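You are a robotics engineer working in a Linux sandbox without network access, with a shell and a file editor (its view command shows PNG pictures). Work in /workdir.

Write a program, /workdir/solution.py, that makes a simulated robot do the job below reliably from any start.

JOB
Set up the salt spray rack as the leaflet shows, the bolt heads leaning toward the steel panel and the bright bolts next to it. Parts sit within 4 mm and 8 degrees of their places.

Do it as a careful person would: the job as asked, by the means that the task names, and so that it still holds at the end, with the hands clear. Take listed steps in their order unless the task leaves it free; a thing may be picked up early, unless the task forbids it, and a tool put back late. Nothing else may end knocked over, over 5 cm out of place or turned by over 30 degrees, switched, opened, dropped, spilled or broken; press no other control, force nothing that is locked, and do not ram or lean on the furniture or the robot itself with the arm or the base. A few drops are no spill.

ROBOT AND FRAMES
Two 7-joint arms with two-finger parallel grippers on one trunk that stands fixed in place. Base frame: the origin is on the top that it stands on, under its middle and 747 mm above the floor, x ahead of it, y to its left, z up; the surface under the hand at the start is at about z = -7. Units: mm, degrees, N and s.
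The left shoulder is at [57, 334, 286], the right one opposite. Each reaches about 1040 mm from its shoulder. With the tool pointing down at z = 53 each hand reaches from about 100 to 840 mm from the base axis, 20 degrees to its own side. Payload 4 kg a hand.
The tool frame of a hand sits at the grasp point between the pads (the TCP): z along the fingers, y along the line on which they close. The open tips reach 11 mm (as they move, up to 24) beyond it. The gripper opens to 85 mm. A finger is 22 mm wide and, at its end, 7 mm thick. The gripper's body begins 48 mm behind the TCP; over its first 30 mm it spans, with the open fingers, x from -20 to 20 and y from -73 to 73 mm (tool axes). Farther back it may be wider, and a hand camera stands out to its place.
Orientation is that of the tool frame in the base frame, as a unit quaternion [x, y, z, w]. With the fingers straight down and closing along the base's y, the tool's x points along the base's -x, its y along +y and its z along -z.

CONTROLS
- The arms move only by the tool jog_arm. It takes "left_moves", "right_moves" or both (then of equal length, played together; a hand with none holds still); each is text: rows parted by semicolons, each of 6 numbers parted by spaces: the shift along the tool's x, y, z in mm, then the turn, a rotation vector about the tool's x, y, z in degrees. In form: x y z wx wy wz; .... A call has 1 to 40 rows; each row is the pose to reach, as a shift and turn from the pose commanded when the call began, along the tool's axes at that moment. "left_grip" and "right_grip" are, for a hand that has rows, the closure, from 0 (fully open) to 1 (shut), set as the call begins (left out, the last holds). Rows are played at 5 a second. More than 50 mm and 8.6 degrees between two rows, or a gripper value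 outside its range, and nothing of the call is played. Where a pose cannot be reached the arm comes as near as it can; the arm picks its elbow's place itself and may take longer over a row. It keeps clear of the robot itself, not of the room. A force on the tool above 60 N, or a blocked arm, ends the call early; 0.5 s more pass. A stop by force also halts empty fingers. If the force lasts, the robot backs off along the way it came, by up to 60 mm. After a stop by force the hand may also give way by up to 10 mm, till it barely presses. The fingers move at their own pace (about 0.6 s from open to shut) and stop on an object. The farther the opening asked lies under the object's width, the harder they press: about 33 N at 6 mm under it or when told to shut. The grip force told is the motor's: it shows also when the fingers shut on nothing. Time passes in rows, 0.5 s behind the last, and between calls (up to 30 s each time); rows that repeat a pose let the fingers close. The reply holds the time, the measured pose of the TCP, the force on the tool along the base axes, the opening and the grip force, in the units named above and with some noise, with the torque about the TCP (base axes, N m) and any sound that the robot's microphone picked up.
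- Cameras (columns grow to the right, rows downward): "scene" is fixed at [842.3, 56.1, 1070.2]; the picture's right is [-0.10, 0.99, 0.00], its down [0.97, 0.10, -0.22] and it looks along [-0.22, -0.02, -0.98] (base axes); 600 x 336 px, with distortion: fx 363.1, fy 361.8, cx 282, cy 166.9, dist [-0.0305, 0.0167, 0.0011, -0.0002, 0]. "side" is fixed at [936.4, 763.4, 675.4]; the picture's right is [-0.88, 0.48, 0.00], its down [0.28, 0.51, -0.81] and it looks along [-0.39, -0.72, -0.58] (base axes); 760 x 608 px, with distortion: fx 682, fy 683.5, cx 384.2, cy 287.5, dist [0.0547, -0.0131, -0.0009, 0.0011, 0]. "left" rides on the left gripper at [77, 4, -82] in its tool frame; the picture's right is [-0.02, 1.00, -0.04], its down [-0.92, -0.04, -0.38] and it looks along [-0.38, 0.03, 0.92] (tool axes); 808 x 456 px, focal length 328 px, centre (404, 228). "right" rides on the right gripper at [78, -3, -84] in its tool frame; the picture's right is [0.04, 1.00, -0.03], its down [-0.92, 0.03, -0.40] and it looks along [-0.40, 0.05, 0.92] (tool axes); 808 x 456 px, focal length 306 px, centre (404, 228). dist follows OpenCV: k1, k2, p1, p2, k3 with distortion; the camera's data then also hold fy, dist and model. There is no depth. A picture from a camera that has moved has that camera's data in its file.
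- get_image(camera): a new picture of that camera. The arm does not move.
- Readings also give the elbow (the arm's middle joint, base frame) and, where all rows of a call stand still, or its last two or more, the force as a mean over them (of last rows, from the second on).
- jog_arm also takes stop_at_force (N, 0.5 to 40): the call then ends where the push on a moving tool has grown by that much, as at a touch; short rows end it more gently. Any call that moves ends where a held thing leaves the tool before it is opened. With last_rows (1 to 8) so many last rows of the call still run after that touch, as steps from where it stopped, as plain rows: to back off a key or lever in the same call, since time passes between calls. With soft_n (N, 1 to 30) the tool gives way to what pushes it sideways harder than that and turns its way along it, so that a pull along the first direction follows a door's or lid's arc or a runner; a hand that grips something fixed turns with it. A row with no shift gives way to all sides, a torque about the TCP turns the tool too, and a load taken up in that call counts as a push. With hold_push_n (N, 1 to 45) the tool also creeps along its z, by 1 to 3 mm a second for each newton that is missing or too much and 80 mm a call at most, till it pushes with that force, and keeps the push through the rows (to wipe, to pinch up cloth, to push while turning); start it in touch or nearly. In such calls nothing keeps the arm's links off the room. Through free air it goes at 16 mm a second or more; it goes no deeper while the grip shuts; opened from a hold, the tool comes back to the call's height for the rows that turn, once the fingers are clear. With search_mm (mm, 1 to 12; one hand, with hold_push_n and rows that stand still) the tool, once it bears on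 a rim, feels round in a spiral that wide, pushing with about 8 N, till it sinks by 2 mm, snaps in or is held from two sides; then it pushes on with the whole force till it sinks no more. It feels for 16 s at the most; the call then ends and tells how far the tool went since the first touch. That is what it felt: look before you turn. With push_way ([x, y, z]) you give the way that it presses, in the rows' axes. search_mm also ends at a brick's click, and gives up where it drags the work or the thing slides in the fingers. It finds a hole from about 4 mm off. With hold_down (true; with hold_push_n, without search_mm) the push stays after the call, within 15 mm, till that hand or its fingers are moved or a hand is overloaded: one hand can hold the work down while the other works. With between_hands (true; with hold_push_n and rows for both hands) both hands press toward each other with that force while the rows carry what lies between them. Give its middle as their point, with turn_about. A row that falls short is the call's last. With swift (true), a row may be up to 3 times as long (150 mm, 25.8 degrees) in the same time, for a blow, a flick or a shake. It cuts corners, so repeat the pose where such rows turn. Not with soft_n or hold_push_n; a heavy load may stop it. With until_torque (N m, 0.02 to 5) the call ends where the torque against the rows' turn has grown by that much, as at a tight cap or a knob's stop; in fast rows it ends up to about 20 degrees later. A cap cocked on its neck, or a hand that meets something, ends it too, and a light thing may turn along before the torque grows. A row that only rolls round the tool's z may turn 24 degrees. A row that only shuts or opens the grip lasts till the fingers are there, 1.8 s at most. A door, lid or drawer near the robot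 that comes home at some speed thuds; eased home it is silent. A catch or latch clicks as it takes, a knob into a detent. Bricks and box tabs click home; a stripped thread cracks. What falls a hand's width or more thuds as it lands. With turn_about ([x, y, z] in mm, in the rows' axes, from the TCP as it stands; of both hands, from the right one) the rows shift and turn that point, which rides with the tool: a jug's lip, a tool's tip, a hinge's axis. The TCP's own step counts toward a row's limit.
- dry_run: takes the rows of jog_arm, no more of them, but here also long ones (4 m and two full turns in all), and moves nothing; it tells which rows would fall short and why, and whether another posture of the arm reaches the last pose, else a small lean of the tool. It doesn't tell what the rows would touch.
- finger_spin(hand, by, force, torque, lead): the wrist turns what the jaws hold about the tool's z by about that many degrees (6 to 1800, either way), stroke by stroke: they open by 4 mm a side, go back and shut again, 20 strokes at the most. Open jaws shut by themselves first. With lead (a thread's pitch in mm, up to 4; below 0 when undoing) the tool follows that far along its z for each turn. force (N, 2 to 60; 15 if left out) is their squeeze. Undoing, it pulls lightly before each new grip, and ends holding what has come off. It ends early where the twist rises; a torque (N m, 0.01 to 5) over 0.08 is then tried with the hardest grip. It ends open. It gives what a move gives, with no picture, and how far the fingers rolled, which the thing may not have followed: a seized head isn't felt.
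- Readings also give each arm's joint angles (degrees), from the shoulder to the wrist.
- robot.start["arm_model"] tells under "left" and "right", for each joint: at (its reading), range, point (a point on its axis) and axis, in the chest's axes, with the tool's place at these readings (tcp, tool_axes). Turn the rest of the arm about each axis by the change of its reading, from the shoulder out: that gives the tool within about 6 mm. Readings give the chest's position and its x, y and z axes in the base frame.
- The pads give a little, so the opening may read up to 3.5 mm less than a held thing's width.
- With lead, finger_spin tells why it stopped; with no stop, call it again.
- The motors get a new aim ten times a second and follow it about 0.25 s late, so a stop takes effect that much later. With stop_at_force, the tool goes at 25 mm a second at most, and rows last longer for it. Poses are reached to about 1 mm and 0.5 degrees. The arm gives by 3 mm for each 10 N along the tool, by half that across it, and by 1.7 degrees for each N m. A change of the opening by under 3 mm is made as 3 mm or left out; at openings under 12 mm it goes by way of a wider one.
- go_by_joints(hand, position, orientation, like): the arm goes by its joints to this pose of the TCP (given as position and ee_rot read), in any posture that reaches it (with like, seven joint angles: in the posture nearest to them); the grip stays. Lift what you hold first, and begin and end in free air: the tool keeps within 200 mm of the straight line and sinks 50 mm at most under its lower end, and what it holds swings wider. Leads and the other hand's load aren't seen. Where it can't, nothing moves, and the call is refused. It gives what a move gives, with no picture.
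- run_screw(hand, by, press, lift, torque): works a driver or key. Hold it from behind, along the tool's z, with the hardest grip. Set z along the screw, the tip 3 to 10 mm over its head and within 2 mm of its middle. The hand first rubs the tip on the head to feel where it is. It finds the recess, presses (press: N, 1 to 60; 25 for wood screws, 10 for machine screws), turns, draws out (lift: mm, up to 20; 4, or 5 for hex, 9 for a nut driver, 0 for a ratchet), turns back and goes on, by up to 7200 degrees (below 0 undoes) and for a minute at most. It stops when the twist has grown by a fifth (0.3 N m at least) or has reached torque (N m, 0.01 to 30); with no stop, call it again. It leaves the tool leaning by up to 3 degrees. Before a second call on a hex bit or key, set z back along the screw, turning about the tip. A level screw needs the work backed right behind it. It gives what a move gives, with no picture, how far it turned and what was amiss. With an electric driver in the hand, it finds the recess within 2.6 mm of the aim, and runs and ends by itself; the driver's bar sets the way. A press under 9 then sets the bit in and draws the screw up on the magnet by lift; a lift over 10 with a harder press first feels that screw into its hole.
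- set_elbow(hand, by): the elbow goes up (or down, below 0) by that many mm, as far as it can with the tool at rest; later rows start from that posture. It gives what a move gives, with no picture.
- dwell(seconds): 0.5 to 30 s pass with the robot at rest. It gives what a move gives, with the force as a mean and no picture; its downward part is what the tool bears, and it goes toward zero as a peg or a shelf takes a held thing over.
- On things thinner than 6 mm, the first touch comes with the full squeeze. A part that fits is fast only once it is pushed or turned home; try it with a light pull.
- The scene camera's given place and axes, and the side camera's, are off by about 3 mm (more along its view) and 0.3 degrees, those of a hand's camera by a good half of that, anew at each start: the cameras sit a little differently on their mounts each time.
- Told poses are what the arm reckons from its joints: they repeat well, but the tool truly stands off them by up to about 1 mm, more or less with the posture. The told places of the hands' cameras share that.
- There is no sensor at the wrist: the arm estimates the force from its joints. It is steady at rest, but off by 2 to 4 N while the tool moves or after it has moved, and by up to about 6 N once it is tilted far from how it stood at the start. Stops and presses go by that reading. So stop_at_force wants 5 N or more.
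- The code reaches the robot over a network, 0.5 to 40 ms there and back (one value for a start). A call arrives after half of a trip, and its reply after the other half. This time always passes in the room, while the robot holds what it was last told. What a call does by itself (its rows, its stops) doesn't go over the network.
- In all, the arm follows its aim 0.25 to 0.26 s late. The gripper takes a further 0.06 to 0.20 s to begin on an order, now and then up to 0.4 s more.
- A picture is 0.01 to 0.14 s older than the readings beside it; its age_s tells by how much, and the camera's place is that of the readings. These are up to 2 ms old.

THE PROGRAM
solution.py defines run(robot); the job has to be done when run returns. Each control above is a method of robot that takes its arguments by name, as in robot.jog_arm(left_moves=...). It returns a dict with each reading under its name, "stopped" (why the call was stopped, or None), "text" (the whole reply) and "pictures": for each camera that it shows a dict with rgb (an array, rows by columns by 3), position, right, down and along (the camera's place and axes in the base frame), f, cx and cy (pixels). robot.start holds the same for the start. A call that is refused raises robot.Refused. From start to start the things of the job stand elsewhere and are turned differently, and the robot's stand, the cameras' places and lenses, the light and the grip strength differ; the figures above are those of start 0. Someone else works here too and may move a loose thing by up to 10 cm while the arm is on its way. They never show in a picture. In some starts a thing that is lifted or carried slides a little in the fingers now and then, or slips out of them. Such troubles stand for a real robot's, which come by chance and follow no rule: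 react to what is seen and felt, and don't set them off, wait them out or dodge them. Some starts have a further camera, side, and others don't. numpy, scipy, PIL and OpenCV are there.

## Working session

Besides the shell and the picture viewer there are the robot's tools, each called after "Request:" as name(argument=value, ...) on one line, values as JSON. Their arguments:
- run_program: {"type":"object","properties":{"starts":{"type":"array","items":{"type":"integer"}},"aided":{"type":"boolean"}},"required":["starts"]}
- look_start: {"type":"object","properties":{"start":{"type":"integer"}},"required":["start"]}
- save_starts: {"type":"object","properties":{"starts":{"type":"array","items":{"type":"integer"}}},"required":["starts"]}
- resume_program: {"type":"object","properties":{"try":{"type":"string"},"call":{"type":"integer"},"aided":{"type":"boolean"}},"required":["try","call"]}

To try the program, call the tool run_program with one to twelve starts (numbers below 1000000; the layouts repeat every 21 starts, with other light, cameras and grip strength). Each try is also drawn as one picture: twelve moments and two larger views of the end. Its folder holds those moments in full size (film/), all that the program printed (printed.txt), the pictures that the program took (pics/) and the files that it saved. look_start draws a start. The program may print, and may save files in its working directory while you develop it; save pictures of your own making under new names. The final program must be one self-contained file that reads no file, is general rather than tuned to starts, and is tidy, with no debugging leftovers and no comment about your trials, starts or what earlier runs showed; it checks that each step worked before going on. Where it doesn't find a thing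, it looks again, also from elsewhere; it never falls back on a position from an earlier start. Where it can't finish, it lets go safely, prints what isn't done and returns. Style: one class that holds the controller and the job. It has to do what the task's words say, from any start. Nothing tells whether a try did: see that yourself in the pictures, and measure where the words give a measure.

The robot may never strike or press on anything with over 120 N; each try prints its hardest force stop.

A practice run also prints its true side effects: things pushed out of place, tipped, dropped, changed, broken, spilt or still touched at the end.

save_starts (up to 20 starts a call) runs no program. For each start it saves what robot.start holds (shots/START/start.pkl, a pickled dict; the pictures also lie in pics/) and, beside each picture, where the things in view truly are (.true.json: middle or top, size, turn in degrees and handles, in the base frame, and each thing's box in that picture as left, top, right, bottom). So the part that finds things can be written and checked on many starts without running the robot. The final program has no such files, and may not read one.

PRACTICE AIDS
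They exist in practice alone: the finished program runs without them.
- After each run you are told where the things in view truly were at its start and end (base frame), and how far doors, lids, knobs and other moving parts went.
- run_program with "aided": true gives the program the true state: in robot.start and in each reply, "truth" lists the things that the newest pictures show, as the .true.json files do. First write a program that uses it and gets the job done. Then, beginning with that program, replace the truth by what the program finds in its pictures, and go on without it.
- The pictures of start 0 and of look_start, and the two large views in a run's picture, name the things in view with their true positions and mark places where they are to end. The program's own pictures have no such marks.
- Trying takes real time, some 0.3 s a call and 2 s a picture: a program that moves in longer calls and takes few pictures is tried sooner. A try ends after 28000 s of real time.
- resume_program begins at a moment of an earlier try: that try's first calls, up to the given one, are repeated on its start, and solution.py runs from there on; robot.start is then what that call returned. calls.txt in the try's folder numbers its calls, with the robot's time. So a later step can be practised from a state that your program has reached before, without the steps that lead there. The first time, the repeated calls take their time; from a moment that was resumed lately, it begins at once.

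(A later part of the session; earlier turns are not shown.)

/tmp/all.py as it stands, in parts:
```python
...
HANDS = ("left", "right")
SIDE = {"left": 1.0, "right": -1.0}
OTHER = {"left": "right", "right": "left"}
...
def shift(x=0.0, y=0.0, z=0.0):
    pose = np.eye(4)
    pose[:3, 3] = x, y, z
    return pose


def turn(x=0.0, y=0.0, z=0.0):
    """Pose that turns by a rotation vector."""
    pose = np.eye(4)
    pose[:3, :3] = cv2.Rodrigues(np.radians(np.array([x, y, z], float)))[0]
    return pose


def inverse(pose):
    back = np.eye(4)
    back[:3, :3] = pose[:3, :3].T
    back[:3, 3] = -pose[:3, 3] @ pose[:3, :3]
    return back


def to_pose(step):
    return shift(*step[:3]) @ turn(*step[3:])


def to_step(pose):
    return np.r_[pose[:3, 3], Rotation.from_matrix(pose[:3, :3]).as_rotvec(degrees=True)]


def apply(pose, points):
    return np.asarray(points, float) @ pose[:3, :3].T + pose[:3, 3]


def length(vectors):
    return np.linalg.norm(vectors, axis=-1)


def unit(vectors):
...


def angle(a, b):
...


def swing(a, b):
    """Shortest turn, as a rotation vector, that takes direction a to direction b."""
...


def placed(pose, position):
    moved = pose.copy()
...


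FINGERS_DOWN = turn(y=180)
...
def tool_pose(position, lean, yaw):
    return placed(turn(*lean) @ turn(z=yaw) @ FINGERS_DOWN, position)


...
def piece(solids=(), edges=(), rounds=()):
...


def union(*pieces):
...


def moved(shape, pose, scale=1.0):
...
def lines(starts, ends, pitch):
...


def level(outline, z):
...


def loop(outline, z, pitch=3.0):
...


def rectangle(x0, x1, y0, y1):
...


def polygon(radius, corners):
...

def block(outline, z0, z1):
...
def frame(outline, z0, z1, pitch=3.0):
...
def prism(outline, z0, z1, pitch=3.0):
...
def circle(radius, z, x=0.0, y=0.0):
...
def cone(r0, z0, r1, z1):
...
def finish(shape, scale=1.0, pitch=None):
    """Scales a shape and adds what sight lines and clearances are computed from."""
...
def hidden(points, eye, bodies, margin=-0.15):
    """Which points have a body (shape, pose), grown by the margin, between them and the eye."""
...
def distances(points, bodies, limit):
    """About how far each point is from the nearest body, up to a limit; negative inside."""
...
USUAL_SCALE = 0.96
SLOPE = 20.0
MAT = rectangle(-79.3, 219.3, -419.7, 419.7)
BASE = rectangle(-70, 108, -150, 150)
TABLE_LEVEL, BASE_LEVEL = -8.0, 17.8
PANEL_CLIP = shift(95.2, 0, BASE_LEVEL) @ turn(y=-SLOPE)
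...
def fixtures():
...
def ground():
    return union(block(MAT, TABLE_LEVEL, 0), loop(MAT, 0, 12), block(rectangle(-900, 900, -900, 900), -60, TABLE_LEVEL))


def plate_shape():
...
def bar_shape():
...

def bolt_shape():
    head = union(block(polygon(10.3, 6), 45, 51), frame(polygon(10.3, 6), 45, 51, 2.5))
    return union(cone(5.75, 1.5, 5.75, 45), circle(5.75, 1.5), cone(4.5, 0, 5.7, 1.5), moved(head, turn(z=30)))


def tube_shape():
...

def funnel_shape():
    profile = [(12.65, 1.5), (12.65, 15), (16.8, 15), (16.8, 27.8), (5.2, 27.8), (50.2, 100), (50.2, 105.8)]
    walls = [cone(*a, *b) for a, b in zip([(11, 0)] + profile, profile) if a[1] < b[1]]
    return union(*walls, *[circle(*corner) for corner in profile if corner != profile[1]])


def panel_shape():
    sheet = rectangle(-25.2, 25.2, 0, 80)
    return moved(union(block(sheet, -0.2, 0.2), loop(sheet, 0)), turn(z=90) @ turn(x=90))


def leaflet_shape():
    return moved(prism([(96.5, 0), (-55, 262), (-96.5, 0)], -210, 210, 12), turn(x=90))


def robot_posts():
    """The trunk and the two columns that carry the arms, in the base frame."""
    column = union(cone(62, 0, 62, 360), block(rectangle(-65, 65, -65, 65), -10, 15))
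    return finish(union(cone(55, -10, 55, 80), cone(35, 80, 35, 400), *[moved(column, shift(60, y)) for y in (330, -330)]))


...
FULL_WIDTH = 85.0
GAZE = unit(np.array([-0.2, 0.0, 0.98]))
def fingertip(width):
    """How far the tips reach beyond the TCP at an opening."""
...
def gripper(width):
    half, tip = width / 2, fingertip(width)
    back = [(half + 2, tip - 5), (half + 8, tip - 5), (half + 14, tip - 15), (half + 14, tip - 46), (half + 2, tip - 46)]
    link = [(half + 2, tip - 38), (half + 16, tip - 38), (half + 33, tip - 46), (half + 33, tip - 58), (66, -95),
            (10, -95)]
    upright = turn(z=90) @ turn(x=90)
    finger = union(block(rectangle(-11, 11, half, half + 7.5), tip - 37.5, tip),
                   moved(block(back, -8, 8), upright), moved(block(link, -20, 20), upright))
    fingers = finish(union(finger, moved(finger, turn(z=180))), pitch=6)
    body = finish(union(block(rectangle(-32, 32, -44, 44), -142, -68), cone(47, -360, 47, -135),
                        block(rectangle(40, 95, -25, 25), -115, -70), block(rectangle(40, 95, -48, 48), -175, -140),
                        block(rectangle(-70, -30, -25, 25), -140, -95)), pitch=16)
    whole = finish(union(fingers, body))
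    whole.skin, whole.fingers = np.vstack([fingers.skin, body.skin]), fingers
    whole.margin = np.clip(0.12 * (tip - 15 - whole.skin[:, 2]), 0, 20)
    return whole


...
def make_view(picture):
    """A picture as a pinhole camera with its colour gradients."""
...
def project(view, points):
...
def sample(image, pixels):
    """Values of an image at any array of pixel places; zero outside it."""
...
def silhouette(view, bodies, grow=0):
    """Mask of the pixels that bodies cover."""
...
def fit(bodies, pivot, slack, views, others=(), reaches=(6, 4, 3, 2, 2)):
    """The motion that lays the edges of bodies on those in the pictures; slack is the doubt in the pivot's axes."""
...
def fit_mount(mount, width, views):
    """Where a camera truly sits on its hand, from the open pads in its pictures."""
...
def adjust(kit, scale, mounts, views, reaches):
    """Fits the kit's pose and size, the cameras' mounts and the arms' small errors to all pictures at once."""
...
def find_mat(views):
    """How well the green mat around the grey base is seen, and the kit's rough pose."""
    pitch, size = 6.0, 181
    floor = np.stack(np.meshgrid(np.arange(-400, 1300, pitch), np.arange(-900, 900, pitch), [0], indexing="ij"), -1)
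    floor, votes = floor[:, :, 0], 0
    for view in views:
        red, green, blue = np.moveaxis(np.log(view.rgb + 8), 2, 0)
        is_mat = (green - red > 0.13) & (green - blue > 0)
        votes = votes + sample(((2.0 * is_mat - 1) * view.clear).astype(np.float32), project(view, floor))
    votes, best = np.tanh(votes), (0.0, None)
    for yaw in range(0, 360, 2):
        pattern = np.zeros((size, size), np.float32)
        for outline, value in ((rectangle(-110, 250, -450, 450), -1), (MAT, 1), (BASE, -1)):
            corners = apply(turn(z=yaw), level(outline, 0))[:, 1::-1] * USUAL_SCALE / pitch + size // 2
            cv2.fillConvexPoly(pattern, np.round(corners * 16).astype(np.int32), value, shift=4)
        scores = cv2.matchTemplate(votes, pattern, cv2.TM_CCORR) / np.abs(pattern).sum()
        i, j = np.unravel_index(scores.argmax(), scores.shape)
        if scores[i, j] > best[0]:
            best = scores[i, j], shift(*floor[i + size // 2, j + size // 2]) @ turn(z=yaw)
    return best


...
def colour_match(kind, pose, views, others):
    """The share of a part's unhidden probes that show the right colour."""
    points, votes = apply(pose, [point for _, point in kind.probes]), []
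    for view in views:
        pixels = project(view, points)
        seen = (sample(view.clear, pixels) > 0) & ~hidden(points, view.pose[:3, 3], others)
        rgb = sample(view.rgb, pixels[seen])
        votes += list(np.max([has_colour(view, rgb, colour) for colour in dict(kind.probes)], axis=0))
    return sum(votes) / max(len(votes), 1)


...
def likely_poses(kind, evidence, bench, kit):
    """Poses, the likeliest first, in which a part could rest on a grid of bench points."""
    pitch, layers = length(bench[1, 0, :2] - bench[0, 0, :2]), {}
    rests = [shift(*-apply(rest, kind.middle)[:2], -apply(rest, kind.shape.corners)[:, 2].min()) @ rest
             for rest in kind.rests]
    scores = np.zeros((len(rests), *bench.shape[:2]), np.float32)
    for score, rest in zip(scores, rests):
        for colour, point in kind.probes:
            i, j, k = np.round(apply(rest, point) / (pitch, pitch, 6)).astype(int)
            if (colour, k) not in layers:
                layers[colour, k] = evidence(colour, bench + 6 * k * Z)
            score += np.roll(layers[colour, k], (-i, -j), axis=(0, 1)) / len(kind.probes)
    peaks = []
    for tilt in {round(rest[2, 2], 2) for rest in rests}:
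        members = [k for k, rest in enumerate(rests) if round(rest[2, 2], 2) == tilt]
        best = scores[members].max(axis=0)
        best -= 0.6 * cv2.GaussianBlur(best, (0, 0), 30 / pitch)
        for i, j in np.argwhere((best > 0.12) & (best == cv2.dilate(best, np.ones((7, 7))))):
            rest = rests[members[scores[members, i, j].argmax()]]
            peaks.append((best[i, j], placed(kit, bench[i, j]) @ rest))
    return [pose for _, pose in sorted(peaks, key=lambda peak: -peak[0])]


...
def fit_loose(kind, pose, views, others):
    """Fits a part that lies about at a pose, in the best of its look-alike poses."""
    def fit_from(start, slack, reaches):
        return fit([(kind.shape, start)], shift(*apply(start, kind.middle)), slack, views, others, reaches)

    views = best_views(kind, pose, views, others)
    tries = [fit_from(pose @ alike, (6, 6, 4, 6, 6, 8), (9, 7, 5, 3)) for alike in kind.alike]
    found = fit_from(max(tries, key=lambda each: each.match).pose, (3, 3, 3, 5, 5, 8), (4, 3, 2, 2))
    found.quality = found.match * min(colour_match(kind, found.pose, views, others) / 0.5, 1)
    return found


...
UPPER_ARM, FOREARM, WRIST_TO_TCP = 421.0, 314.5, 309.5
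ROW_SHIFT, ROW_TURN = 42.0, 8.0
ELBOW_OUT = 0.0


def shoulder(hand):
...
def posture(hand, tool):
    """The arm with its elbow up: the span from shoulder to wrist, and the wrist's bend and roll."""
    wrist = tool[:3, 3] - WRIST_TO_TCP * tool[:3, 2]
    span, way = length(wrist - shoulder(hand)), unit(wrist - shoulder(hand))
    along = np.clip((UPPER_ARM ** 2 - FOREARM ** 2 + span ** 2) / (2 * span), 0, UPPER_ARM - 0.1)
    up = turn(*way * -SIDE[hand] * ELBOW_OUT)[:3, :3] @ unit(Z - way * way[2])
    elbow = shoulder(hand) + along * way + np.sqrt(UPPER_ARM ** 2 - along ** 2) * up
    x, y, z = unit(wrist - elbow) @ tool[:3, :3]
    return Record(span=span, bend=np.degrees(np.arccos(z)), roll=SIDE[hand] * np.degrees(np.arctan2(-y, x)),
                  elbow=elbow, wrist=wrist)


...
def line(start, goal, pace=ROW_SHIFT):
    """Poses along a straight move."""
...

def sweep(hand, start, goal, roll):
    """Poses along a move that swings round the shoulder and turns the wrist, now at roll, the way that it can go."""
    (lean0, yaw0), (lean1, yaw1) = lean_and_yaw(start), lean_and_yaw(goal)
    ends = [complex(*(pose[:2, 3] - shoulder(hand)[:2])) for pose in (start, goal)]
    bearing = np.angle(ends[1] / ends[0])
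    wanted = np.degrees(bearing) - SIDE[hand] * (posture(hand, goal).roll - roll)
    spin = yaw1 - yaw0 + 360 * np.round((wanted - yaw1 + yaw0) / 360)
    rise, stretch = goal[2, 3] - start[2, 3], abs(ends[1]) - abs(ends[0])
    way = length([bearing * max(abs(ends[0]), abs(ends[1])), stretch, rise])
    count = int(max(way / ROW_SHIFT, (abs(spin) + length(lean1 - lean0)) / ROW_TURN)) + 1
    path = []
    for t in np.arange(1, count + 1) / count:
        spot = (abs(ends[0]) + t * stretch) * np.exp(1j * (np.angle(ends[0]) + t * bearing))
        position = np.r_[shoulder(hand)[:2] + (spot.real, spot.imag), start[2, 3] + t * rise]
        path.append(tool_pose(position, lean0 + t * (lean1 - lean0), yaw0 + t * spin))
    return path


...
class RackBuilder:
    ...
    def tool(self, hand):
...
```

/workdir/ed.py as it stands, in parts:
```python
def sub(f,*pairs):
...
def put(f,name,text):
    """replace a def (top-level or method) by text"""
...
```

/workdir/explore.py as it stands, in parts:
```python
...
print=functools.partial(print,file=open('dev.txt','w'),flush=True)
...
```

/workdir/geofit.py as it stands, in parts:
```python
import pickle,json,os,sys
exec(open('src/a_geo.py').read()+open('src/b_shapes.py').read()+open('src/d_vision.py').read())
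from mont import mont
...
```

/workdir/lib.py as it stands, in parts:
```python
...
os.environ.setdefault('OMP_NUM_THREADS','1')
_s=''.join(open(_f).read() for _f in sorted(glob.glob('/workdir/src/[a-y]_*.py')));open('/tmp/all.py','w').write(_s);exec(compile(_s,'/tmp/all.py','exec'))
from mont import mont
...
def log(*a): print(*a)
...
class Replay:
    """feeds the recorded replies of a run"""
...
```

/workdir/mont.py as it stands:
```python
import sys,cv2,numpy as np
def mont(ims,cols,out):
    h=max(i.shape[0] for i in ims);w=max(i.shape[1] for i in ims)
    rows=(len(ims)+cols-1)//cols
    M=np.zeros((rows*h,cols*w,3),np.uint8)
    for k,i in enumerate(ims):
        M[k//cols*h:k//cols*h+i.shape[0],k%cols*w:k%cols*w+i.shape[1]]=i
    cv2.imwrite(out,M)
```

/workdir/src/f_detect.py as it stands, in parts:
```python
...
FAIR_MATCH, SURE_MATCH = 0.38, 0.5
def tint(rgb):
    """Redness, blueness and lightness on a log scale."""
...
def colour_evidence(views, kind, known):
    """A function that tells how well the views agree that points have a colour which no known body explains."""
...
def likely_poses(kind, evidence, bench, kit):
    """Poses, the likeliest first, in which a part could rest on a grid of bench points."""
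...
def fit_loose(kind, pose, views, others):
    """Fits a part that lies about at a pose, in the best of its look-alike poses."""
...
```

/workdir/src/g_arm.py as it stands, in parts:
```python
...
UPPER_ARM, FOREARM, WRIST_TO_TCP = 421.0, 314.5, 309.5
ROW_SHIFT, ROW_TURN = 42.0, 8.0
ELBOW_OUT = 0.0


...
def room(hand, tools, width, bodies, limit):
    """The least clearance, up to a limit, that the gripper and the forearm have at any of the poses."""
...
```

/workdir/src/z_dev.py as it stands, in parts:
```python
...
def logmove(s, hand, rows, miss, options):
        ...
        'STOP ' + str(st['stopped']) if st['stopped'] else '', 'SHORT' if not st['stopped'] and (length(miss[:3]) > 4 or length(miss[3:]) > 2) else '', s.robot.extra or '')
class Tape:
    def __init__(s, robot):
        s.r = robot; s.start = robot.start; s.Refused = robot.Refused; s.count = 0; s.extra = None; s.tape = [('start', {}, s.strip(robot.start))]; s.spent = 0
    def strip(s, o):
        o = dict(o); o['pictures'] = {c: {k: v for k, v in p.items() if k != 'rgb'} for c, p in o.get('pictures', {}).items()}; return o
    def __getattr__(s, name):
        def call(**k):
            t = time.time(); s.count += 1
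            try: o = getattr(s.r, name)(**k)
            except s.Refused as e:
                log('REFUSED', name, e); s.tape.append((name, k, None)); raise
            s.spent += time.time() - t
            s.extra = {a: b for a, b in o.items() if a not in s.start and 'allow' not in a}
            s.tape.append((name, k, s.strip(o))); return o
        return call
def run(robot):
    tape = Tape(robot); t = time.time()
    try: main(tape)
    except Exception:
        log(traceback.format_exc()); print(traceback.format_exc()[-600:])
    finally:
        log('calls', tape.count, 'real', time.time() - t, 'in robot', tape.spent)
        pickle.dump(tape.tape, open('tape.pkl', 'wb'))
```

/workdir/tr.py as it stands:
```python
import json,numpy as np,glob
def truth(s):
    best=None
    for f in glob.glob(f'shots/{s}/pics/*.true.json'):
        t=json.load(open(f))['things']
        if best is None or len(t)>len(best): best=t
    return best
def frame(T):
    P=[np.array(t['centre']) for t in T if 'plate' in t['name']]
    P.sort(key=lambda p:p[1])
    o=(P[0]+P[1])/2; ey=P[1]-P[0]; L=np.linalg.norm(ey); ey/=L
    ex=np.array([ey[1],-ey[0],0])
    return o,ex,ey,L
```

```bash
cd /workdir && cp -r src src_ctx2 && cat > /tmp/e1.py <<'E'
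import sys; sys.path.insert(0,'/workdir')
from ed import *
put('c_parts','bolt_shape','''
def bolt_shape():
    head = moved(prism(polygon(10.3, 6), 45.5, 51.8, 2.5), turn(z=30))
    return union(cone(5.75, 2.3, 5.75, 45.5), circle(5.75, 2.3), cone(4.0, 0, 5.7, 2.3), head)
''')
put('c_parts','funnel_shape','''
def funnel_shape():
    profile = [(12.65, 1.5), (12.65, 15), (16.8, 15), (16.8, 27.8), (5.2, 27.8), (50.2, 100), (50.2, 105.8)]
    walls = [cone(*a, *b) for a, b in zip([(11, 0)] + profile, profile) if a[1] < b[1]]
    return union(*walls, *[circle(*corner) for corner in profile if corner != profile[1]])


def hollow_funnel_shape():
    """The funnel with an open bowl, so that its throat can be seen."""
    solid = funnel_shape()
    section = np.array([(4.9, 0, 27.8), (5.2, 0, 27.8), (50.2, 0, 100), (49.9, 0, 100)])
    stave = piece([np.vstack([section, apply(turn(z=18), section)])])
    return union(piece(solid.solids[:3], solid.edges, solid.rounds), circle(4.45, 29.5), circle(48.4, 105.5),
                 *[moved(stave, turn(z=yaw)) for yaw in range(0, 360, 18)])
''')
sub('c_parts','''    return union(block(MAT, TABLE_LEVEL, 0), loop(MAT, 0, 12), block(rectangle(-900, 900, -900, 900), -60, TABLE_LEVEL))
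''','''    table = block(rectangle(-900, 900, -900, 900), -60, TABLE_LEVEL)
    return union(block(MAT, TABLE_LEVEL, 0), loop(MAT, 0, 12), table)


def floor_level(x, y):
    """The height of whatever a loose part would lie on: table, mat or base."""
    z = np.full(np.shape(x), TABLE_LEVEL)
    for ((x0, y0), _, (x1, y1), _), height in ((MAT, 0), (BASE, BASE_LEVEL)):
        z = np.where((x0 < x) & (x < x1) & (y0 < y) & (y < y1), height, z)
    return z
''','''    return finish(union(cone(55, -10, 55, 80), cone(35, 80, 35, 400), *[moved(column, shift(60, y)) for y in (330, -330)]))
''','''    trunk = union(cone(55, -10, 55, 80), cone(35, 80, 35, 400))
    return finish(union(trunk, *[moved(column, shift(60, y)) for y in (330, -330)]))
''','''    back = [(half + 2, tip - 5), (half + 8, tip - 5), (half + 14, tip - 15), (half + 14, tip - 46), (half + 2, tip - 46)]
    link = [(half + 2, tip - 38), (half + 16, tip - 38), (half + 33, tip - 46), (half + 33, tip - 58), (66, -95),
            (10, -95)]
''','''    back = [(half + out, tip - up) for out, up in ((2, 5), (8, 5), (14, 15), (14, 46), (2, 46))]
    link = [(half + out, tip - up) for out, up in ((2, 38), (16, 38), (33, 46), (33, 58))] + [(66, -95), (10, -95)]
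''')
sub('g_arm','ELBOW_OUT = 0.0\n','','''    up = turn(*way * -SIDE[hand] * ELBOW_OUT)[:3, :3] @ unit(Z - way * way[2])
    elbow = shoulder(hand) + along * way + np.sqrt(UPPER_ARM ** 2 - along ** 2) * up
''','''    elbow = shoulder(hand) + along * way + np.sqrt(UPPER_ARM ** 2 - along ** 2) * unit(Z - way * way[2])
''')
put('g_arm','strain','''
def joint_loads(hand, tool):
    """How near the elbow, the wrist's bend and its roll are to their ends: zero if far, one if there."""
    arm = posture(hand, tool)
    return np.maximum([max((arm.span - 660) / 68, (360 - arm.span) / 95),
                       max((arm.bend - 96) / 17, (40 - arm.bend) / 22), (abs(arm.roll) - 110) / 48], 0)


def strain(hand, tool):
    loads = joint_loads(hand, tool)
    return np.sum(loads ** 2) if loads.max() <= 1 else np.inf


def eased(hand, tool):
    """The pose with its lean changed as little as the arm needs to reach it."""
    outward = (tool[:3, 3] - shoulder(hand)) * (1, 1, 0)
    relief = swing(tool[:3, 2], unit(outward) * np.clip((length(outward) - 480) / 300, -0.4, 1.2) - Z)
    poses = [placed(turn(*share * relief) @ tool, tool[:3, 3]) for share in np.linspace(0, 1, 16)]
    return min(poses, key=lambda pose: max(*joint_loads(hand, pose)[:2], 0.85))
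''')
sub('g_arm','''def sweep(hand''','''def lines_through(start, poses, pace=ROW_SHIFT):
    return [pose for a, b in zip([start] + poses, poses) for pose in line(a, b, pace)]


def sweep(hand''')
E
python3 /tmp/e1.py
cat > src/e_kinds.py <<'E'


# ---------------------------------------------------------------- what each kind of part is like

STEPS = {"plate": (1, -1), "bar": (-1, 1), "black bolt": (1, 0, -1), "bright bolt": (1, 0, -1), "panel": (0,),
         "tube": (1, -1), "funnel": (1, -1)}
UPRIGHT = [np.eye(4)]
ACROSS = turn(z=90) @ FINGERS_DOWN


def spins(step):
    return [turn(z=yaw) for yaw in range(0, 360, step)]


def lying(*tilts, span=360, step=10):
    return [turn(z=yaw) @ tilt for tilt in tilts for yaw in range(0, span, step)]


def probes(colour, starts, ends, pitch):
    return [(colour, point) for point in lines(np.array(starts, float), np.array(ends, float), pitch).edges[:, :3]]


def resting(kind, rest):
    """A part turned as given, lying on the plane z = 0 with its middle over the origin."""
    return shift(*-apply(rest, kind.middle)[:2], -apply(rest, kind.shape.corners)[:, 2].min()) @ rest


def part_kinds(scale):
    """The kinds of parts at the kit's size.

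    probes: points inside the part, with the colour seen there; homes: its holders on the mat;
    rests: the ways that it may be found standing or lying; lays: the ways that it may be set down;
    alike: poses that colours can't tell apart; twins: turns that leave it the same;
    entry: how deep it goes into its seat; drop: how far above its seat it may be let go;
    wobble: how much it may shift and turn in the fingers, in the tool's axes.
    """
    def at(x=0.0, y=0.0, z=0.0):
        return shift(x * scale, y * scale, z * scale)

    def grasps(spot, width, depths, pitches, cost=0.0, heel=0.0, plays=(12.0, 6.0)):
        """Tool poses with the tips a depth past a spot, pitched either way about the line on which they close."""
        tip = fingertip(width * scale)
        return [Record(tool=spot @ turn(y=pitch) @ shift(heel * np.sign(pitch), 0, depth - tip), width=width * scale,
                       plays=plays, cost=cost + min(abs(pitch) / 45, 1.3) ** 2 + 0.4 * rank)
                for pitch in sorted({*pitches, *(-pitch for pitch in pitches)}) for rank, depth in enumerate(depths)]

    def kind(name, shape, points, close_up=None, entry=0.0, **traits):
        shape = finish(shape, scale, pitch=8)
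        usual = dict(homes=[], lays=[], alike=UPRIGHT, twins=UPRIGHT, grasps=[], wobble=(4, 0.6, 4, 1.5, 7, 1))
        return Record(name=name, shape=shape, close_up=finish(close_up, scale) if close_up else shape,
                      probes=[(colour, point * scale) for colour, point in points], entry=entry * scale,
                      middle=(shape.low.min(axis=0) + shape.high.max(axis=0)) / 2, top=shape.high[:, 2].max() * Z,
                      **{**usual, **traits})

    slope, slants = turn(y=SLOPE), (0, 15, 30, 45)
    leaflet = kind(
        "leaflet", moved(leaflet_shape(), np.eye(4), 1 / scale),
        probes("pale", *[[(x, y, 132 - 1.37 * x) for x in (85, 40, -20)] for y in (-225, 225)], 50),
        rests=[turn(z=yaw) for yaw in range(-16, 17, 2)])
    plate = kind(
        "plate", plate_shape(), probes("pale", *[[(x, 0, z) for z in (20, 45, 68)] for x in (-60, 60)], 24),
        homes=[at(-5, y, 3) for y in (215, -215)], rests=lying(turn(x=90)) + lying(np.eye(4), span=180),
        lays=lying(turn(x=90), step=45), twins=spins(180), entry=14, drop=1,
        grasps=grasps(at(z=78) @ FINGERS_DOWN, 12, [14], slants)
        + grasps(at(z=83) @ ACROSS, 45, [4], (50, 65, 90), 2, -9.5, plays=[5.0]))
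    bar = kind(
        "bar", bar_shape(), probes("orange", [(0, -105, 0)], [(0, 105, 0)], 15),
        rests=lying(inverse(slope), span=180), lays=lying(inverse(slope), step=45), twins=[np.eye(4), turn(y=180)],
        alike=[turn(y=roll) @ slope @ spin @ inverse(slope) for roll in (0, -25, 25, 90) for spin in spins(180)],
        entry=16, drop=2, wobble=(4, 0.8, 4, 5, 7, 1),
        grasps=[grasp for spin in spins(180) for roll, width in ((0, 32), (-10, 34), (-20, 35), (10, 34))
                for grasp in grasps(turn(y=SLOPE + roll) @ spin @ ACROSS, width, [6.5, 4], slants[:3], abs(roll) / 40)])
    bolts = [kind(
        name, bolt_shape(), probes(colour, [(0, 0, 0), (0, 0, 44)], [(0, 0, 44), (0, 0, 52)], 5),
        homes=[at(145.1, y + hole, 3) for y in (320, -320) for hole in (-42.3, 0, 42.3)],
        rests=UPRIGHT + lying(turn(y=86)), lays=lying(turn(y=86), step=45), alike=spins(20)[:3], twins=spins(60),
        entry=45, drop=16,
        grasps=grasps(at(z=48.7) @ ACROSS, 18, [3.5], slants + (60,))
        + grasps(at(z=48.7) @ FINGERS_DOWN, 20.6, [5], (35, 50, 65, 86), 1, -7))
        for name, colour in (("black bolt", "dark"), ("bright bolt", "pale"))]
    panel = kind(
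        "panel", panel_shape(), probes("pale", *[[(0, y, z) for y in (-18, 18)] for z in (0, 80)], 16),
        homes=[at(109.4, 205, 7.5) @ inverse(slope)], rests=lying(turn(y=90), span=180), twins=spins(180),
        entry=13.5, drop=1, grasps=grasps(at(z=70) @ ACROSS, 1.5, [12], slants))
    tube = kind(
        "tube", tube_shape(), probes("pale", level(polygon(9, 3), 0), level(polygon(9, 3), 100), 16),
        homes=[at(75, y) for y in (275, -275)], rests=UPRIGHT + lying(turn(y=90), span=180),
        lays=UPRIGHT + lying(turn(y=90), step=45), twins=spins(15), entry=14, drop=2,
        grasps=grasps(at(z=84) @ ACROSS, 30, [10, 5], slants + (60, 75)) + grasps(at(z=50) @ ACROSS, 30, [8], [90], 1))
    funnel = kind(
        "funnel", funnel_shape(), probes("red", [(0, 0, 2)], [(0, 0, 28)], 5)
        + probes("pale", level(polygon(6, 6), 45), level(polygon(48, 6), 110), 35), hollow_funnel_shape(),
        homes=[at(0, y, 4.4) for y in (350, -350)], rests=UPRIGHT + lying(turn(y=70), turn(y=35)),
        lays=UPRIGHT + lying(turn(y=70), step=45), twins=spins(15), entry=15, drop=3, wobble=(4, 2, 4, 4, 7, 8),
        grasps=grasps(at(y=49.4, z=100) @ turn(x=-32) @ FINGERS_DOWN, 4, [16], (0, 20, 35), plays=[16.0])
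        + grasps(at(z=20) @ ACROSS, 33.6, [7], (70, 85, 100), 2))
    return {each.name: each for each in (leaflet, plate, panel, funnel, bar, tube, *bolts)}
E
python3 - <<'E'
import sys; sys.path.insert(0,'/workdir')
from ed import *
sub('f_detect','''    rests = [shift(*-apply(rest, kind.middle)[:2], -apply(rest, kind.shape.corners)[:, 2].min()) @ rest
             for rest in kind.rests]
''','''    rests = [resting(kind, rest) for rest in kind.rests]
''','''    found.quality = found.match * min(colour_match(kind, found.pose, views, others) / 0.5, 1)
''','''    found.quality = found.match * colour_match(kind, found.pose, views, others)
''','''    """The share of a part's unhidden probes that show the right colour."""''','''    """One if enough of a part's unhidden probes show the right colour; a clear tube needs fewest."""''','''    return sum(votes) / max(len(votes), 1)
''','''    return min(sum(votes) / max(len(votes), 1) / (0.2 if kind.name == "tube" else 0.5), 1)
''')
E
cat > t12.py <<'E'
from lib import *
K=part_kinds(0.96)
for n,k in K.items():
    o=[]
    for g in k.grasps:
        G=gripper(round(g.width+g.plays[-1]));d=min(distances(apply(g.tool@shift(z=-b),G.skin),[(k.close_up,np.eye(4))],9).min() for b in(0,10,20,40))
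        low=[]
        if n in('plate','black bolt','tube','funnel'):
            r=resting(k,k.lays[-1]);low=max(apply(r@t@g.tool,gripper(round(g.width)).skin)[:,2].min() for t in k.twins)
        o.append(f'{angle(g.tool[:3,2],-Z):.0f}:{d:.0f}'+(f'/{low:.1f}' if np.size(low) and low>-3 else ''))
    print(n,*o[:24])
E
python3 t12.py
```

```text
leaflet
plate 45:3 30:3 15:3 0:3 15:3 30:3 45:3 90:-5/1.7 65:-3/1.5 50:-0/1.7 50:-0/1.7 65:-3/1.5 90:-5/1.7
panel 45:3 30:3 15:3 0:3 15:3 30:3 45:3
funnel 46:6/68.7 37:7/69.4 32:8/71.4 37:7/69.4 46:6/68.7 100:3/7.4 85:3/9.4 70:3/12.0 70:3/12.0 85:3/9.4 100:3/7.4
bar 36:3 36:3 25:3 25:3 20:3 20:3 25:3 25:3 36:3 36:3 31:3 31:3 18:3 18:3 10:3 10:3 18:3 18:3 31:3 31:3 30:3 30:3 15:3 15:3
tube 75:3/1.9 75:3/6.7 60:3/0.3 60:3/4.6 45:3/-0.4 45:3/3.1 30:3/-0.1 30:3/2.4 15:3 15:3 0:4 0:4 15:3 15:3 30:3 30:3 45:3/-0.4 45:3/3.1 60:3/0.3 60:3/4.6 75:3/1.9 75:3/6.7 90:3/6.4 90:3/6.4
black bolt 60:3 45:3 30:3 15:3 0:3 15:3 30:3 45:3 60:3 86:3/3.8 65:3/2.7 50:3/2.4 35:3/2.5 35:3 50:3/2.4 65:3/2.7 86:3/3.8
bright bolt 60:3 45:3 30:3 15:3 0:3 15:3 30:3 45:3 60:3 86:3 65:3 50:3 35:3 35:3 50:3 65:3 86:3
```

```bash
cd /workdir && python3 - <<'E'
import sys; sys.path.insert(0,'/workdir')
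from ed import *
sub('e_kinds','''        + grasps(at(z=83) @ ACROSS, 45, [4], (50, 65, 90), 2, -9.5, plays=[5.0]))''','''        + grasps(at(z=85) @ ACROSS, 45, [4], (40, 55), 2, -9.5, plays=[5.0])
        + grasps(at(z=85) @ ACROSS, 45, [4], [90], 2, plays=[5.0]))''')
E
cat > src/h_control.py <<'E'


# ---------------------------------------------------------------- the robot at work

LOOK_BACK, LOOK_CLOSE = 70.0, 30.0
TOUCH = 8.0
MAX_SETBACKS = 8


class RackBuilder:
    """Drives the arms, keeps a model of the bench up to date and puts the rack together."""

    def __init__(self, robot):
        self.robot = robot
        self.state = dict(robot.start)
        self.aim = {hand: self.reading(hand) for hand in HANDS}
        self.aim_checks = {hand: 1 for hand in HANDS}
        self.true_to_told = {hand: np.eye(4) for hand in HANDS}
        self.fixed_cameras = [name for name in robot.start["pictures"] if name not in HANDS]
        self.brackets, self.mounts, self.greys = {}, {}, {}
        self.kit, self.scale = np.eye(4), USUAL_SCALE
        self.ground, self.fixtures, self.keep_out = [], [], []
        self.posts = [(robot_posts(), np.eye(4))]
        self.kinds, self.parts = {}, []
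        self.load = None
        self.last_seen = []

    # ------------------------------------------------------------ moving

    def reading(self, hand):
        pose = shift(*self.state[hand + "_position"])
        pose[:3, :3] = Rotation.from_quat(self.state[hand + "_ee_rot"]).as_matrix()
        return pose

    def opening(self, hand):
        return float(np.clip(self.state[hand + "_grip_width"], 0, FULL_WIDTH))

    def tool(self, hand):
        return inverse(self.true_to_told[hand]) @ self.aim[hand]

    def jog(self, hand, goals, **options):
        """One call that moves a hand through poses as the arm tells them; true if it got there."""
        rows = [to_step(inverse(self.aim[hand]) @ goal) for goal in goals]
        options[hand + "_moves"] = "; ".join(" ".join(f"{value:.3f}" for value in row) for row in rows)
        try:
            self.state.update(self.robot.jog_arm(**options))
        except self.robot.Refused:
            return False
        miss = to_step(inverse(goals[-1]) @ self.reading(hand))
        arrived = not self.state["stopped"] and length(miss[:3]) < 5 and length(miss[3:]) < 2.5
        # Rows count from the commanded pose, which the readings give only on average and in free air.
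        known = arrived and "hold_push_n" not in options
        self.aim_checks[hand] = min(self.aim_checks[hand] + 1, 6) if known else 1
        share = 0 if known and "stop_at_force" in options else 1 / self.aim_checks[hand]
        self.aim[hand] = goals[-1] @ to_pose(share * miss)
        logmove(self, hand, rows, miss, options)  #dev
        return arrived

    def play(self, hand, path, width=None, **options):
        if width is not None:
            options[hand + "_grip"] = float(np.clip(1 - width / FULL_WIDTH, 0, 1))
        path = lines_through(self.aim[hand], [self.true_to_told[hand] @ pose for pose in path], ROW_SHIFT + 4)
        return all(self.jog(hand, path[first:first + 20], **options) for first in range(0, len(path), 20))

    def move(self, hand, goal, pace=ROW_SHIFT, **options):
        return self.play(hand, line(self.tool(hand), goal, pace) + [goal], **options)

    def set_opening(self, hand, width):
        self.play(hand, [self.tool(hand)] * 3, width)

    def hand_body(self, hand):
        return gripper(round(self.opening(hand))), self.tool(hand)

    def bodies(self, without=None):
        """Everything known on the bench, as shapes with their poses."""
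        held = self.load.part if self.load else None
        parts = [(part.kind.shape, part.pose) for part in self.parts if part is not without and part is not held]
        return self.ground + self.fixtures + self.posts + self.keep_out + parts

    def route(self, hand, goal, width):
        """Up, across at the lowest height that clears everything, and down."""
        start, roll, bodies = self.tool(hand), self.state[hand + "_joint angles"][6], self.bodies()
        if length((goal - start)[:2, 3]) > 80:
            bodies.append((finish(block(rectangle(-900, 1200, -1200, 1200), 0, 100)), np.eye(4)))
        routes = []
        for height in np.arange(min(start[2, 3], goal[2, 3], 400), 460, 15):
            ends = [shift(z=max(height - pose[2, 3], 0)) @ pose for pose in (start, goal)]
            across = [eased(hand, pose) for pose in ends[:1] + sweep(hand, *ends, roll)]
            fine = lines_through(across[0], across, 25)
            gap = room(hand, fine, max(width or 0, self.opening(hand)), bodies, 20)
            if self.load and self.load.hand == hand:
                carried = np.vstack([apply(tool @ self.load.grip, self.load.part.kind.shape.skin) for tool in fine])
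                gap = min(gap, distances(carried, bodies, 20).min())
            routes.append((gap, ends, across))
            if gap >= 20:
                break
        _, ends, across = max(routes, key=lambda route: route[0])
        return [eased(hand, pose) for pose in line(start, ends[0], 25) + across[1:] + line(ends[1], goal, 25)] + [goal]

    def travel(self, hand, goal, width=None):
        """Takes a hand to a pose, once the other is out of the way unless that one holds a part."""
        if not self.load or self.load.hand == hand:
            self.park(OTHER[hand])
        if self.play(hand, self.route(hand, goal, width), width):
            return True
        return not self.state["stopped"] and self.unwind(hand) and self.play(hand, self.route(hand, goal, width), width)

    def unwind(self, hand):
        """Frees an arm that fell short at a joint's end by putting its elbow back on top."""
        try:
            self.state.update(self.robot.set_elbow(hand=hand, by=150))
        except self.robot.Refused:
            pass
        self.aim[hand] = self.reading(hand)
        log('   unwind', hand, self.state[hand + "_joint angles"])  #dev
        return self.move(hand, eased(hand, shift(z=20) @ self.tool(hand)))

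    def park(self, hand):
        parking = tool_pose([380, 520 * SIDE[hand], 330], np.zeros(3), 100 * SIDE[hand])
        for _ in range(3):
            if length((self.tool(hand) - parking)[:3, 3]) < 30 or self.play(hand, self.route(hand, parking, None)):
                return
            self.unwind(hand)

    # ------------------------------------------------------------ seeing

    def take_view(self, camera, picture=None):
        view = make_view(picture or self.robot.get_image(camera=camera)["pictures"][camera])
        if camera not in self.brackets:
            self.brackets[camera] = inverse(self.reading(camera)) @ view.pose if camera in HANDS else np.eye(4)
            self.mounts[camera], self.greys[camera] = self.brackets[camera], tint(np.full(3, 140.0))
        view.camera, view.grey, view.told = camera, self.greys[camera], view.pose @ inverse(self.brackets[camera])
        view.carrier, view.pose = view.told, view.told @ self.mounts[camera]
        hands = [self.hand_body(hand) for hand in HANDS if hand != camera]
        if camera in HANDS:
            hands.append((gripper(round(self.opening(camera))).fingers, view.carrier))
        view.clear[silhouette(view, hands, 3)] = 0
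        view.number = self.robot.count  #dev
        return view

    def look(self, hand):
        """A picture from a hand, with the arm's small error taken out by the kit's own edges."""
        view = self.take_view(hand)
        anchors = self.ground + self.fixtures
        others = self.bodies()[len(anchors):]
        if self.load:
            others.append((self.load.part.kind.shape, self.tool(self.load.hand) @ self.load.grip))
        found = fit(anchors, view.told, [1.2] * 3 + [0.05] * 3, [view], others, (7, 5, 3, 2, 2))
        self.true_to_told[hand] = found.motion
        view.carrier = inverse(found.motion) @ view.told
        view.pose = view.carrier @ self.mounts[hand]
        logview(self, view, found)  #dev
        return view

    def go_to_see(self, target, earlier=(), hands=HANDS, distance=300, side=Z):
        """Points a hand's camera at a place, from about a side but not as in earlier views; gives that hand."""
        options, bodies = [], self.bodies()
        holder = [self.hand_body(self.load.hand)] if self.load else []
        for tilt, bearing in product((8, 20, 32, 45, 58), range(0, 360, 30)):
            ray = (turn(z=bearing) @ turn(y=tilt))[:3, 2]
            eye = target + distance * ray
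            apart = min([angle(ray, view.pose[:3, 3] - target) for view in earlier], default=90)
            poor = max(38 - apart, 0) / 10 + (angle(ray, side) / 45) ** 2
            poor += 3 * hidden([target + 60 * ray], eye, bodies + holder, 5)[0]
            for hand, yaw in product(hands, range(0, 360, 30)):
                tool = turn(z=yaw) @ FINGERS_DOWN
                tool = turn(*swing(tool[:3, :3] @ GAZE, -ray)) @ tool
                tool = placed(tool, eye - tool[:3, :3] @ self.mounts[hand][:3, 3])
                way = to_step(inverse(self.tool(hand)) @ tool)
                options.append((poor + strain(hand, tool) + length(way[:3]) / 1000 + length(way[3:]) / 300, hand, tool))
        for cost, hand, tool in sorted(options, key=lambda option: option[0]):
            if (cost < np.inf and room(hand, [tool], FULL_WIDTH, bodies, 25) >= 25
                    and room(hand, [tool], FULL_WIDTH, holder, 60) >= 60):
                return hand if self.travel(hand, tool, FULL_WIDTH) else None
        return None

    def views_of(self, target, count=2, hands=HANDS, **manner):
        views = []
        for _ in range(count):
            hand = self.go_to_see(target, views, hands, **manner) or self.go_to_see(target, views, **manner)
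            views += [self.look(hand)] if hand else []
        return views

    # ------------------------------------------------------------ finding the kit

    def on_kit(self, pose):
        """A pose on the nominal kit, in the base frame."""
        return self.kit @ placed(pose, pose[:3, 3] * self.scale)

    def spot(self, x, y, z=20.0):
        return self.on_kit(shift(x, y, z))[:3, 3]

    def calibrate(self, views, reaches):
        """Fits the kit and the cameras to pictures; true if the kit's edges are then where they belong."""
        for hand in HANDS:
            self.mounts[hand] = fit_mount(self.brackets[hand], self.state[hand + "_grip_width"],
                                          [view for view in views if view.camera == hand])
        self.mounts.update({camera: np.eye(4) for camera in self.fixed_cameras})
        for view in views:
            view.carrier, view.pose = view.told, view.told @ self.mounts[view.camera]
        self.kit, self.scale = adjust(self.kit, self.scale, self.mounts, views, reaches)
        self.ground = [(finish(ground(), self.scale), self.kit)]
        self.fixtures = [(finish(fixtures(), self.scale), self.kit)]
        match = fit(self.fixtures + self.ground, self.kit, [0.1] * 6, views, reaches=[2]).match
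        log('kit', to_step(self.kit), self.scale, match)  #dev
        return match > 0.3

    def balance_colours(self, views):
        base = np.array([self.spot(x, y, BASE_LEVEL) for x in range(-60, 80, 6) for y in range(-140, 141, 6)])
        for camera in {view.camera for view in views}:
            seen = [sample(view.rgb, pixels)[sample(view.clear, pixels) > 0]
                    for view in views if view.camera == camera for pixels in [project(view, base)]]
            if sum(map(len, seen)):
                self.greys[camera][:] = np.median(tint(np.vstack(seen)), axis=0)

    def find_kit(self):
        """Finds the kit and gives pictures of the whole bench, or none if the kit isn't seen."""
        views = [self.take_view(camera, picture) for camera, picture in self.robot.start["pictures"].items()]
        for ahead in (450, 300, 600):
            self.kit, self.scale = find_mat(views), USUAL_SCALE
            if self.calibrate(views, (14, 12, 10, 8, 6, 4, 3, 2)):
                self.keep_out = [(finish(leaflet_space()), self.kit)]
                for hand, (x, y, count) in product(HANDS, ((60, 70, 1), (170, 300, 2), (-30, 370, 2))):
                    views += self.views_of(self.spot(x, y * SIDE[hand]), count, [hand])
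                if self.calibrate(views, (8, 6, 4, 3, 2, 2)):
                    self.balance_colours(views)
                    return views
            self.keep_out = [(finish(block(rectangle(-900, 1200, -1200, 1200), 0, 270)), np.eye(4))]
            for hand in HANDS:
                views += self.views_of(np.array([ahead, 200 * SIDE[hand], 0]), 1, [hand], distance=450)
        return []

    # ------------------------------------------------------------ finding the parts

    def bench(self):
        """A grid of points on whatever a part could lie on."""
        x, y = np.meshgrid(np.arange(-400, 340, 4), np.arange(-660, 660, 4), indexing="ij")
        return apply(self.kit, np.dstack([x, y, floor_level(x, y)]) * self.scale)

    def detect(self, kind, count, views):
        """Poses of up to so many parts of a kind, besides those already known."""
        known, found = self.bodies(), []
        core = np.array([point for _, point in kind.probes])

        def overlap(pose, bodies, reach):
            return np.mean(distances(apply(pose, core), bodies, 9) < reach)

        def starts():
            yield from [self.seat_pose(*seat) for seat in self.open_seats() if seat[0] == kind.name]
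            yield from [self.kit @ home for home in kind.homes]
            poses = likely_poses(kind, colour_evidence(views, kind, known[len(self.ground):]), self.bench(), self.kit)
            if kind.name == "leaflet":
                poses = [pose for pose in poses if length(pose[:3, 3] - self.spot(-250, 0)) < 220]
            yield from poses[:5 + 3 * count]

        for start in starts():
            result = fit_loose(kind, start, views, known)
            if result.quality > 0.3: log('   cand', kind.name, apply(inverse(self.kit) @ result.pose, kind.middle).round(), 'tilt', round(angle(result.pose[:3, 2], Z)), result.match, result.counts.sum(), overlap(result.pose, known, -1), result.quality)  #dev
            rivals = [overlap(result.pose, [(kind.shape, each.pose)], 3) > 0.2 for each in found]
            to_beat = max([each.quality for each, rival in zip(found, rivals) if rival], default=FAIR_MATCH)
            if overlap(result.pose, known, -1) < 0.55 and result.quality > to_beat:
                found = [each for each, rival in zip(found, rivals) if not rival] + [result]
            if sum(each.quality > SURE_MATCH for each in found) >= count:
                break
        return [each.pose for each in sorted(found, key=lambda each: -each.quality)[:count]]

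    def missing(self, name):
        return len(STEPS.get(name, [0])) - sum(part.kind.name == name for part in self.parts)

    def find_parts(self, views):
        for name, kind in self.kinds.items():
            if self.missing(name):
                for pose in self.detect(kind, self.missing(name), views):
                    self.parts.append(Record(kind=kind, pose=pose, seat=None, failures=[], mouth_known=False))
                    self.claim_seat(self.parts[-1])
        log('  missing', {name: self.missing(name) for name in self.kinds if self.missing(name)})  #dev

    def settled(self, kind, pose):
        """The pose put exactly on the floor or in the holder where it nearly rests, if it does."""
        local = inverse(self.kit) @ pose
        up = max((twin[:3, :3] @ rest[2, :3] for rest in kind.rests for twin in kind.twins), key=local[2, :3].dot)
        tilt, pivot = swing(local[:3, :3] @ up, Z), apply(local, kind.top if up[2] > 0.99 else kind.middle)
        local = shift(*pivot) @ turn(*tilt) @ shift(*-pivot) @ local
        floors = [home[2, 3] for home in kind.homes if length((home - local)[:2, 3]) < 5 and up[2] > 0.99]
        floors.append(floor_level(*pivot[:2] / self.scale) * self.scale)
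        rise = floors[0] - apply(local, kind.shape.corners)[:, 2].min()
        if length(tilt) < (10 if up[2] > 0.99 else 2.5) and abs(rise) < 3.5:
            return self.kit @ shift(z=rise) @ local
        return None

    def follow(self, part, views):
        """Refines a part's pose from close views; false if it isn't where it was."""
        kind, others = part.kind, self.bodies(without=part)
        pose, slack = self.settled(kind, part.pose), (2, 2, 0.2, 0.15, 0.15, 6)
        if pose is None:
            pose, slack = part.pose, (2, 2, 1, 2, 2, 6)
        found = fit([(kind.close_up, pose)], shift(*apply(pose, kind.middle)), slack, views, others, (7, 5, 3, 2, 2))
        colour = colour_match(kind, found.pose, views, others)
        log('   follow', kind.name, found.step, found.match, found.hits, found.counts, colour, 'settled' * (slack[2] < 1))  #dev
        if found.hits[-1] * colour < FAIR_MATCH * found.counts[-1] or found.match * colour < FAIR_MATCH:
            return False
        part.pose = found.pose
        return True

    def lose(self, part):
        """Forgets where a part is, and notes where to look for it."""
        log('  LOST', part.kind.name, apply(inverse(self.kit) @ part.pose, part.kind.middle).round(), part.seat, self.robot.count)  #dev
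        self.parts = [each for each in self.parts if each is not part]
        self.last_seen.append(apply(part.pose, part.kind.middle) * (1, 1, 0) + 40 * Z)

    def review(self, views):
        """Gives up every part that the views show clearly not to be where it was."""
        for part in [part for part in self.parts if part.kind.name in STEPS]:
            kind, others = part.kind, self.bodies(without=part)
            middle = apply(part.pose, kind.middle)
            near = [view for view in views if length(view.pose[:3, 3] - middle) < 400]
            if near:
                found = fit([(kind.shape, part.pose)], shift(*middle), (2, 2, 1, 2, 2, 6), near, others, (4, 3, 2))
                if found.counts.sum() > 40 and found.match < 0.5: log('   review', kind.name, part.seat, found.match, found.counts)  #dev
                if found.counts.sum() > 40 and found.match < 0.27:
                    self.lose(part)

    def search(self, spots, name=None):
        """Looks at places, one after the other, till the parts of a kind (or all) are found."""
        views = []
        for spot in spots:
            fresh = self.views_of(spot)
            self.review(fresh)
            views = views[-6:] + fresh
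            if fresh:
                self.find_parts(views + [self.take_view(camera) for camera in self.fixed_cameras])
            if not any(self.missing(each) for each in ([name] if name else STEPS)):
                break
        self.last_seen = []

    def search_bench(self, name):
        places = ((-20, 40), (190, 100), (60, 260), (190, 420), (-20, 520), (-150, 330))
        self.search([self.spot(x, y * SIDE[hand]) for hand in HANDS for x, y in places], name)

    def find_mouth(self, tube):
        """Looks into both ends of a lying tube and turns its pose so that the open one is its top."""
        ends = [tube.pose, tube.pose @ shift(*tube.kind.top) @ turn(y=180)]
        views = [self.views_of(apply(end, tube.kind.top), 1, distance=190, side=end[:3, 2] + 0.6 * Z) for end in ends]
        if any(views) and self.follow(tube, sum(views, [])):
            ends = [tube.pose, tube.pose @ shift(*tube.kind.top) @ turn(y=180)]
            scores = [openness(end, self.scale, seen) for end, seen in zip(ends, views)]
            log('   mouth', scores)  #dev
            tube.pose, tube.mouth_known = ends[int(np.argmax(scores))], True
        else:
            self.lose(tube)
E
cat > src/i_handle.py <<'E'

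    # ------------------------------------------------------------ choosing a grasp

    def best_way(self, hand, grasp, poses, bodies, drop):
        """The easiest of some equivalent poses of a part for a grasp, and how far short of it the hand must stay."""
        best = None
        for cost, pose in sorted(((effort(hand, pose @ grasp.tool), pose) for pose in poses), key=lambda way: way[0]):
            if cost >= (best.cost if best else np.inf):
                break
            for play in grasp.plays:
                short, gap = 0.0, finger_room(hand, pose @ grasp.tool, grasp.width, play, bodies)
                while gap < 1.2 and short + 1.5 - gap <= drop:
                    short += 1.5 - gap
                    tool = shift(*short * way_out(pose)) @ pose @ grasp.tool
                    gap = finger_room(hand, tool, grasp.width, play, bodies)
                total = cost + (1 - gap / 8) ** 2 + short / 20 + (grasp.plays[0] - play) / 6
                if gap > 0.3 and (not best or total < best.cost):
                    best = Record(cost=total, hand=hand, grasp=grasp, pose=pose, short=short, play=play)
                if not -4 < gap < 1.2:
                    break
        return best

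    def ways(self, part, pose, like=None, drop=0.0):
        """How the hands can hold a part at a pose: any grasp that works, or one answer for each of some ways."""
        bodies, poses = self.bodies(without=part), [pose @ twin for twin in part.kind.twins]
        if like is not None:
            return [self.best_way(way.hand, way.grasp, poses, bodies, drop) for way in like]
        ways = [self.best_way(hand, grasp, poses, bodies, drop) for grasp in part.kind.grasps for hand in HANDS]
        return [way for way in ways if way]

    def pair(self, part, takes, puts):
        """The plan with the least strain and the most room, and not one that has failed."""
        plans = [Record(take=take, put=put, cost=take.grasp.cost + take.cost + put.cost
                        + 1.5 * sum(hand == take.hand and grasp is take.grasp for hand, grasp in part.failures))
                 for take, put in zip(takes, puts) if take and put]
        return min(plans, key=lambda plan: plan.cost, default=None)

    def spare_poses(self, part):
        """Free holders, and poses on free places of the mat, in which a part could be set down."""
        kind, things = part.kind, self.bodies(without=part)[len(self.ground):]
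        grid = np.array([self.spot(x, y, 0) for x in range(-40, 190, 10) for y in range(-370, 371, 10)])
        free, spots = distances(grid + 6 * Z, things, 60), []
        for spot in grid[np.argsort(-free)]:
            if len(spots) < 10 and all(length(spot - other) > 110 for other in spots):
                spots.append(spot)
        laid = [placed(self.kit, spot) @ resting(kind, lay) for lay in kind.lays for spot in spots]
        return [pose for poses, bodies in (([self.kit @ home for home in kind.homes], things[1:]), (laid, things))
                for pose in poses if distances(apply(pose, kind.shape.skin), bodies, 8).min() >= 8]

    def plan_stopover(self, part, takes, goal=None):
        """A plan that sets a part down elsewhere, if possible so that it can go on from there to a goal."""
        puts, best = self.ways(part, goal, drop=part.kind.drop) if goal is not None else [], None
        for pose in self.spare_poses(part):
            plan = self.pair(part, takes, self.ways(part, pose, takes, 1))
            if plan and (not best or plan.cost < best.cost):
                onward = self.pair(part, self.ways(part, pose, puts), puts)
                plan.cost += onward.cost if onward else 20 + 20 * (length((pose - part.pose)[:2, 3]) < 150)
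                best = plan if not best or plan.cost < best.cost else best
        return best

    def choose(self, parts, goal):
        """A part and a plan: straight to the goal, else by way of another place, else clearing the way first."""
        parts = sorted(parts, key=lambda part: length((part.pose - goal)[:2, 3]) + 200 * len(part.failures))
        options = []
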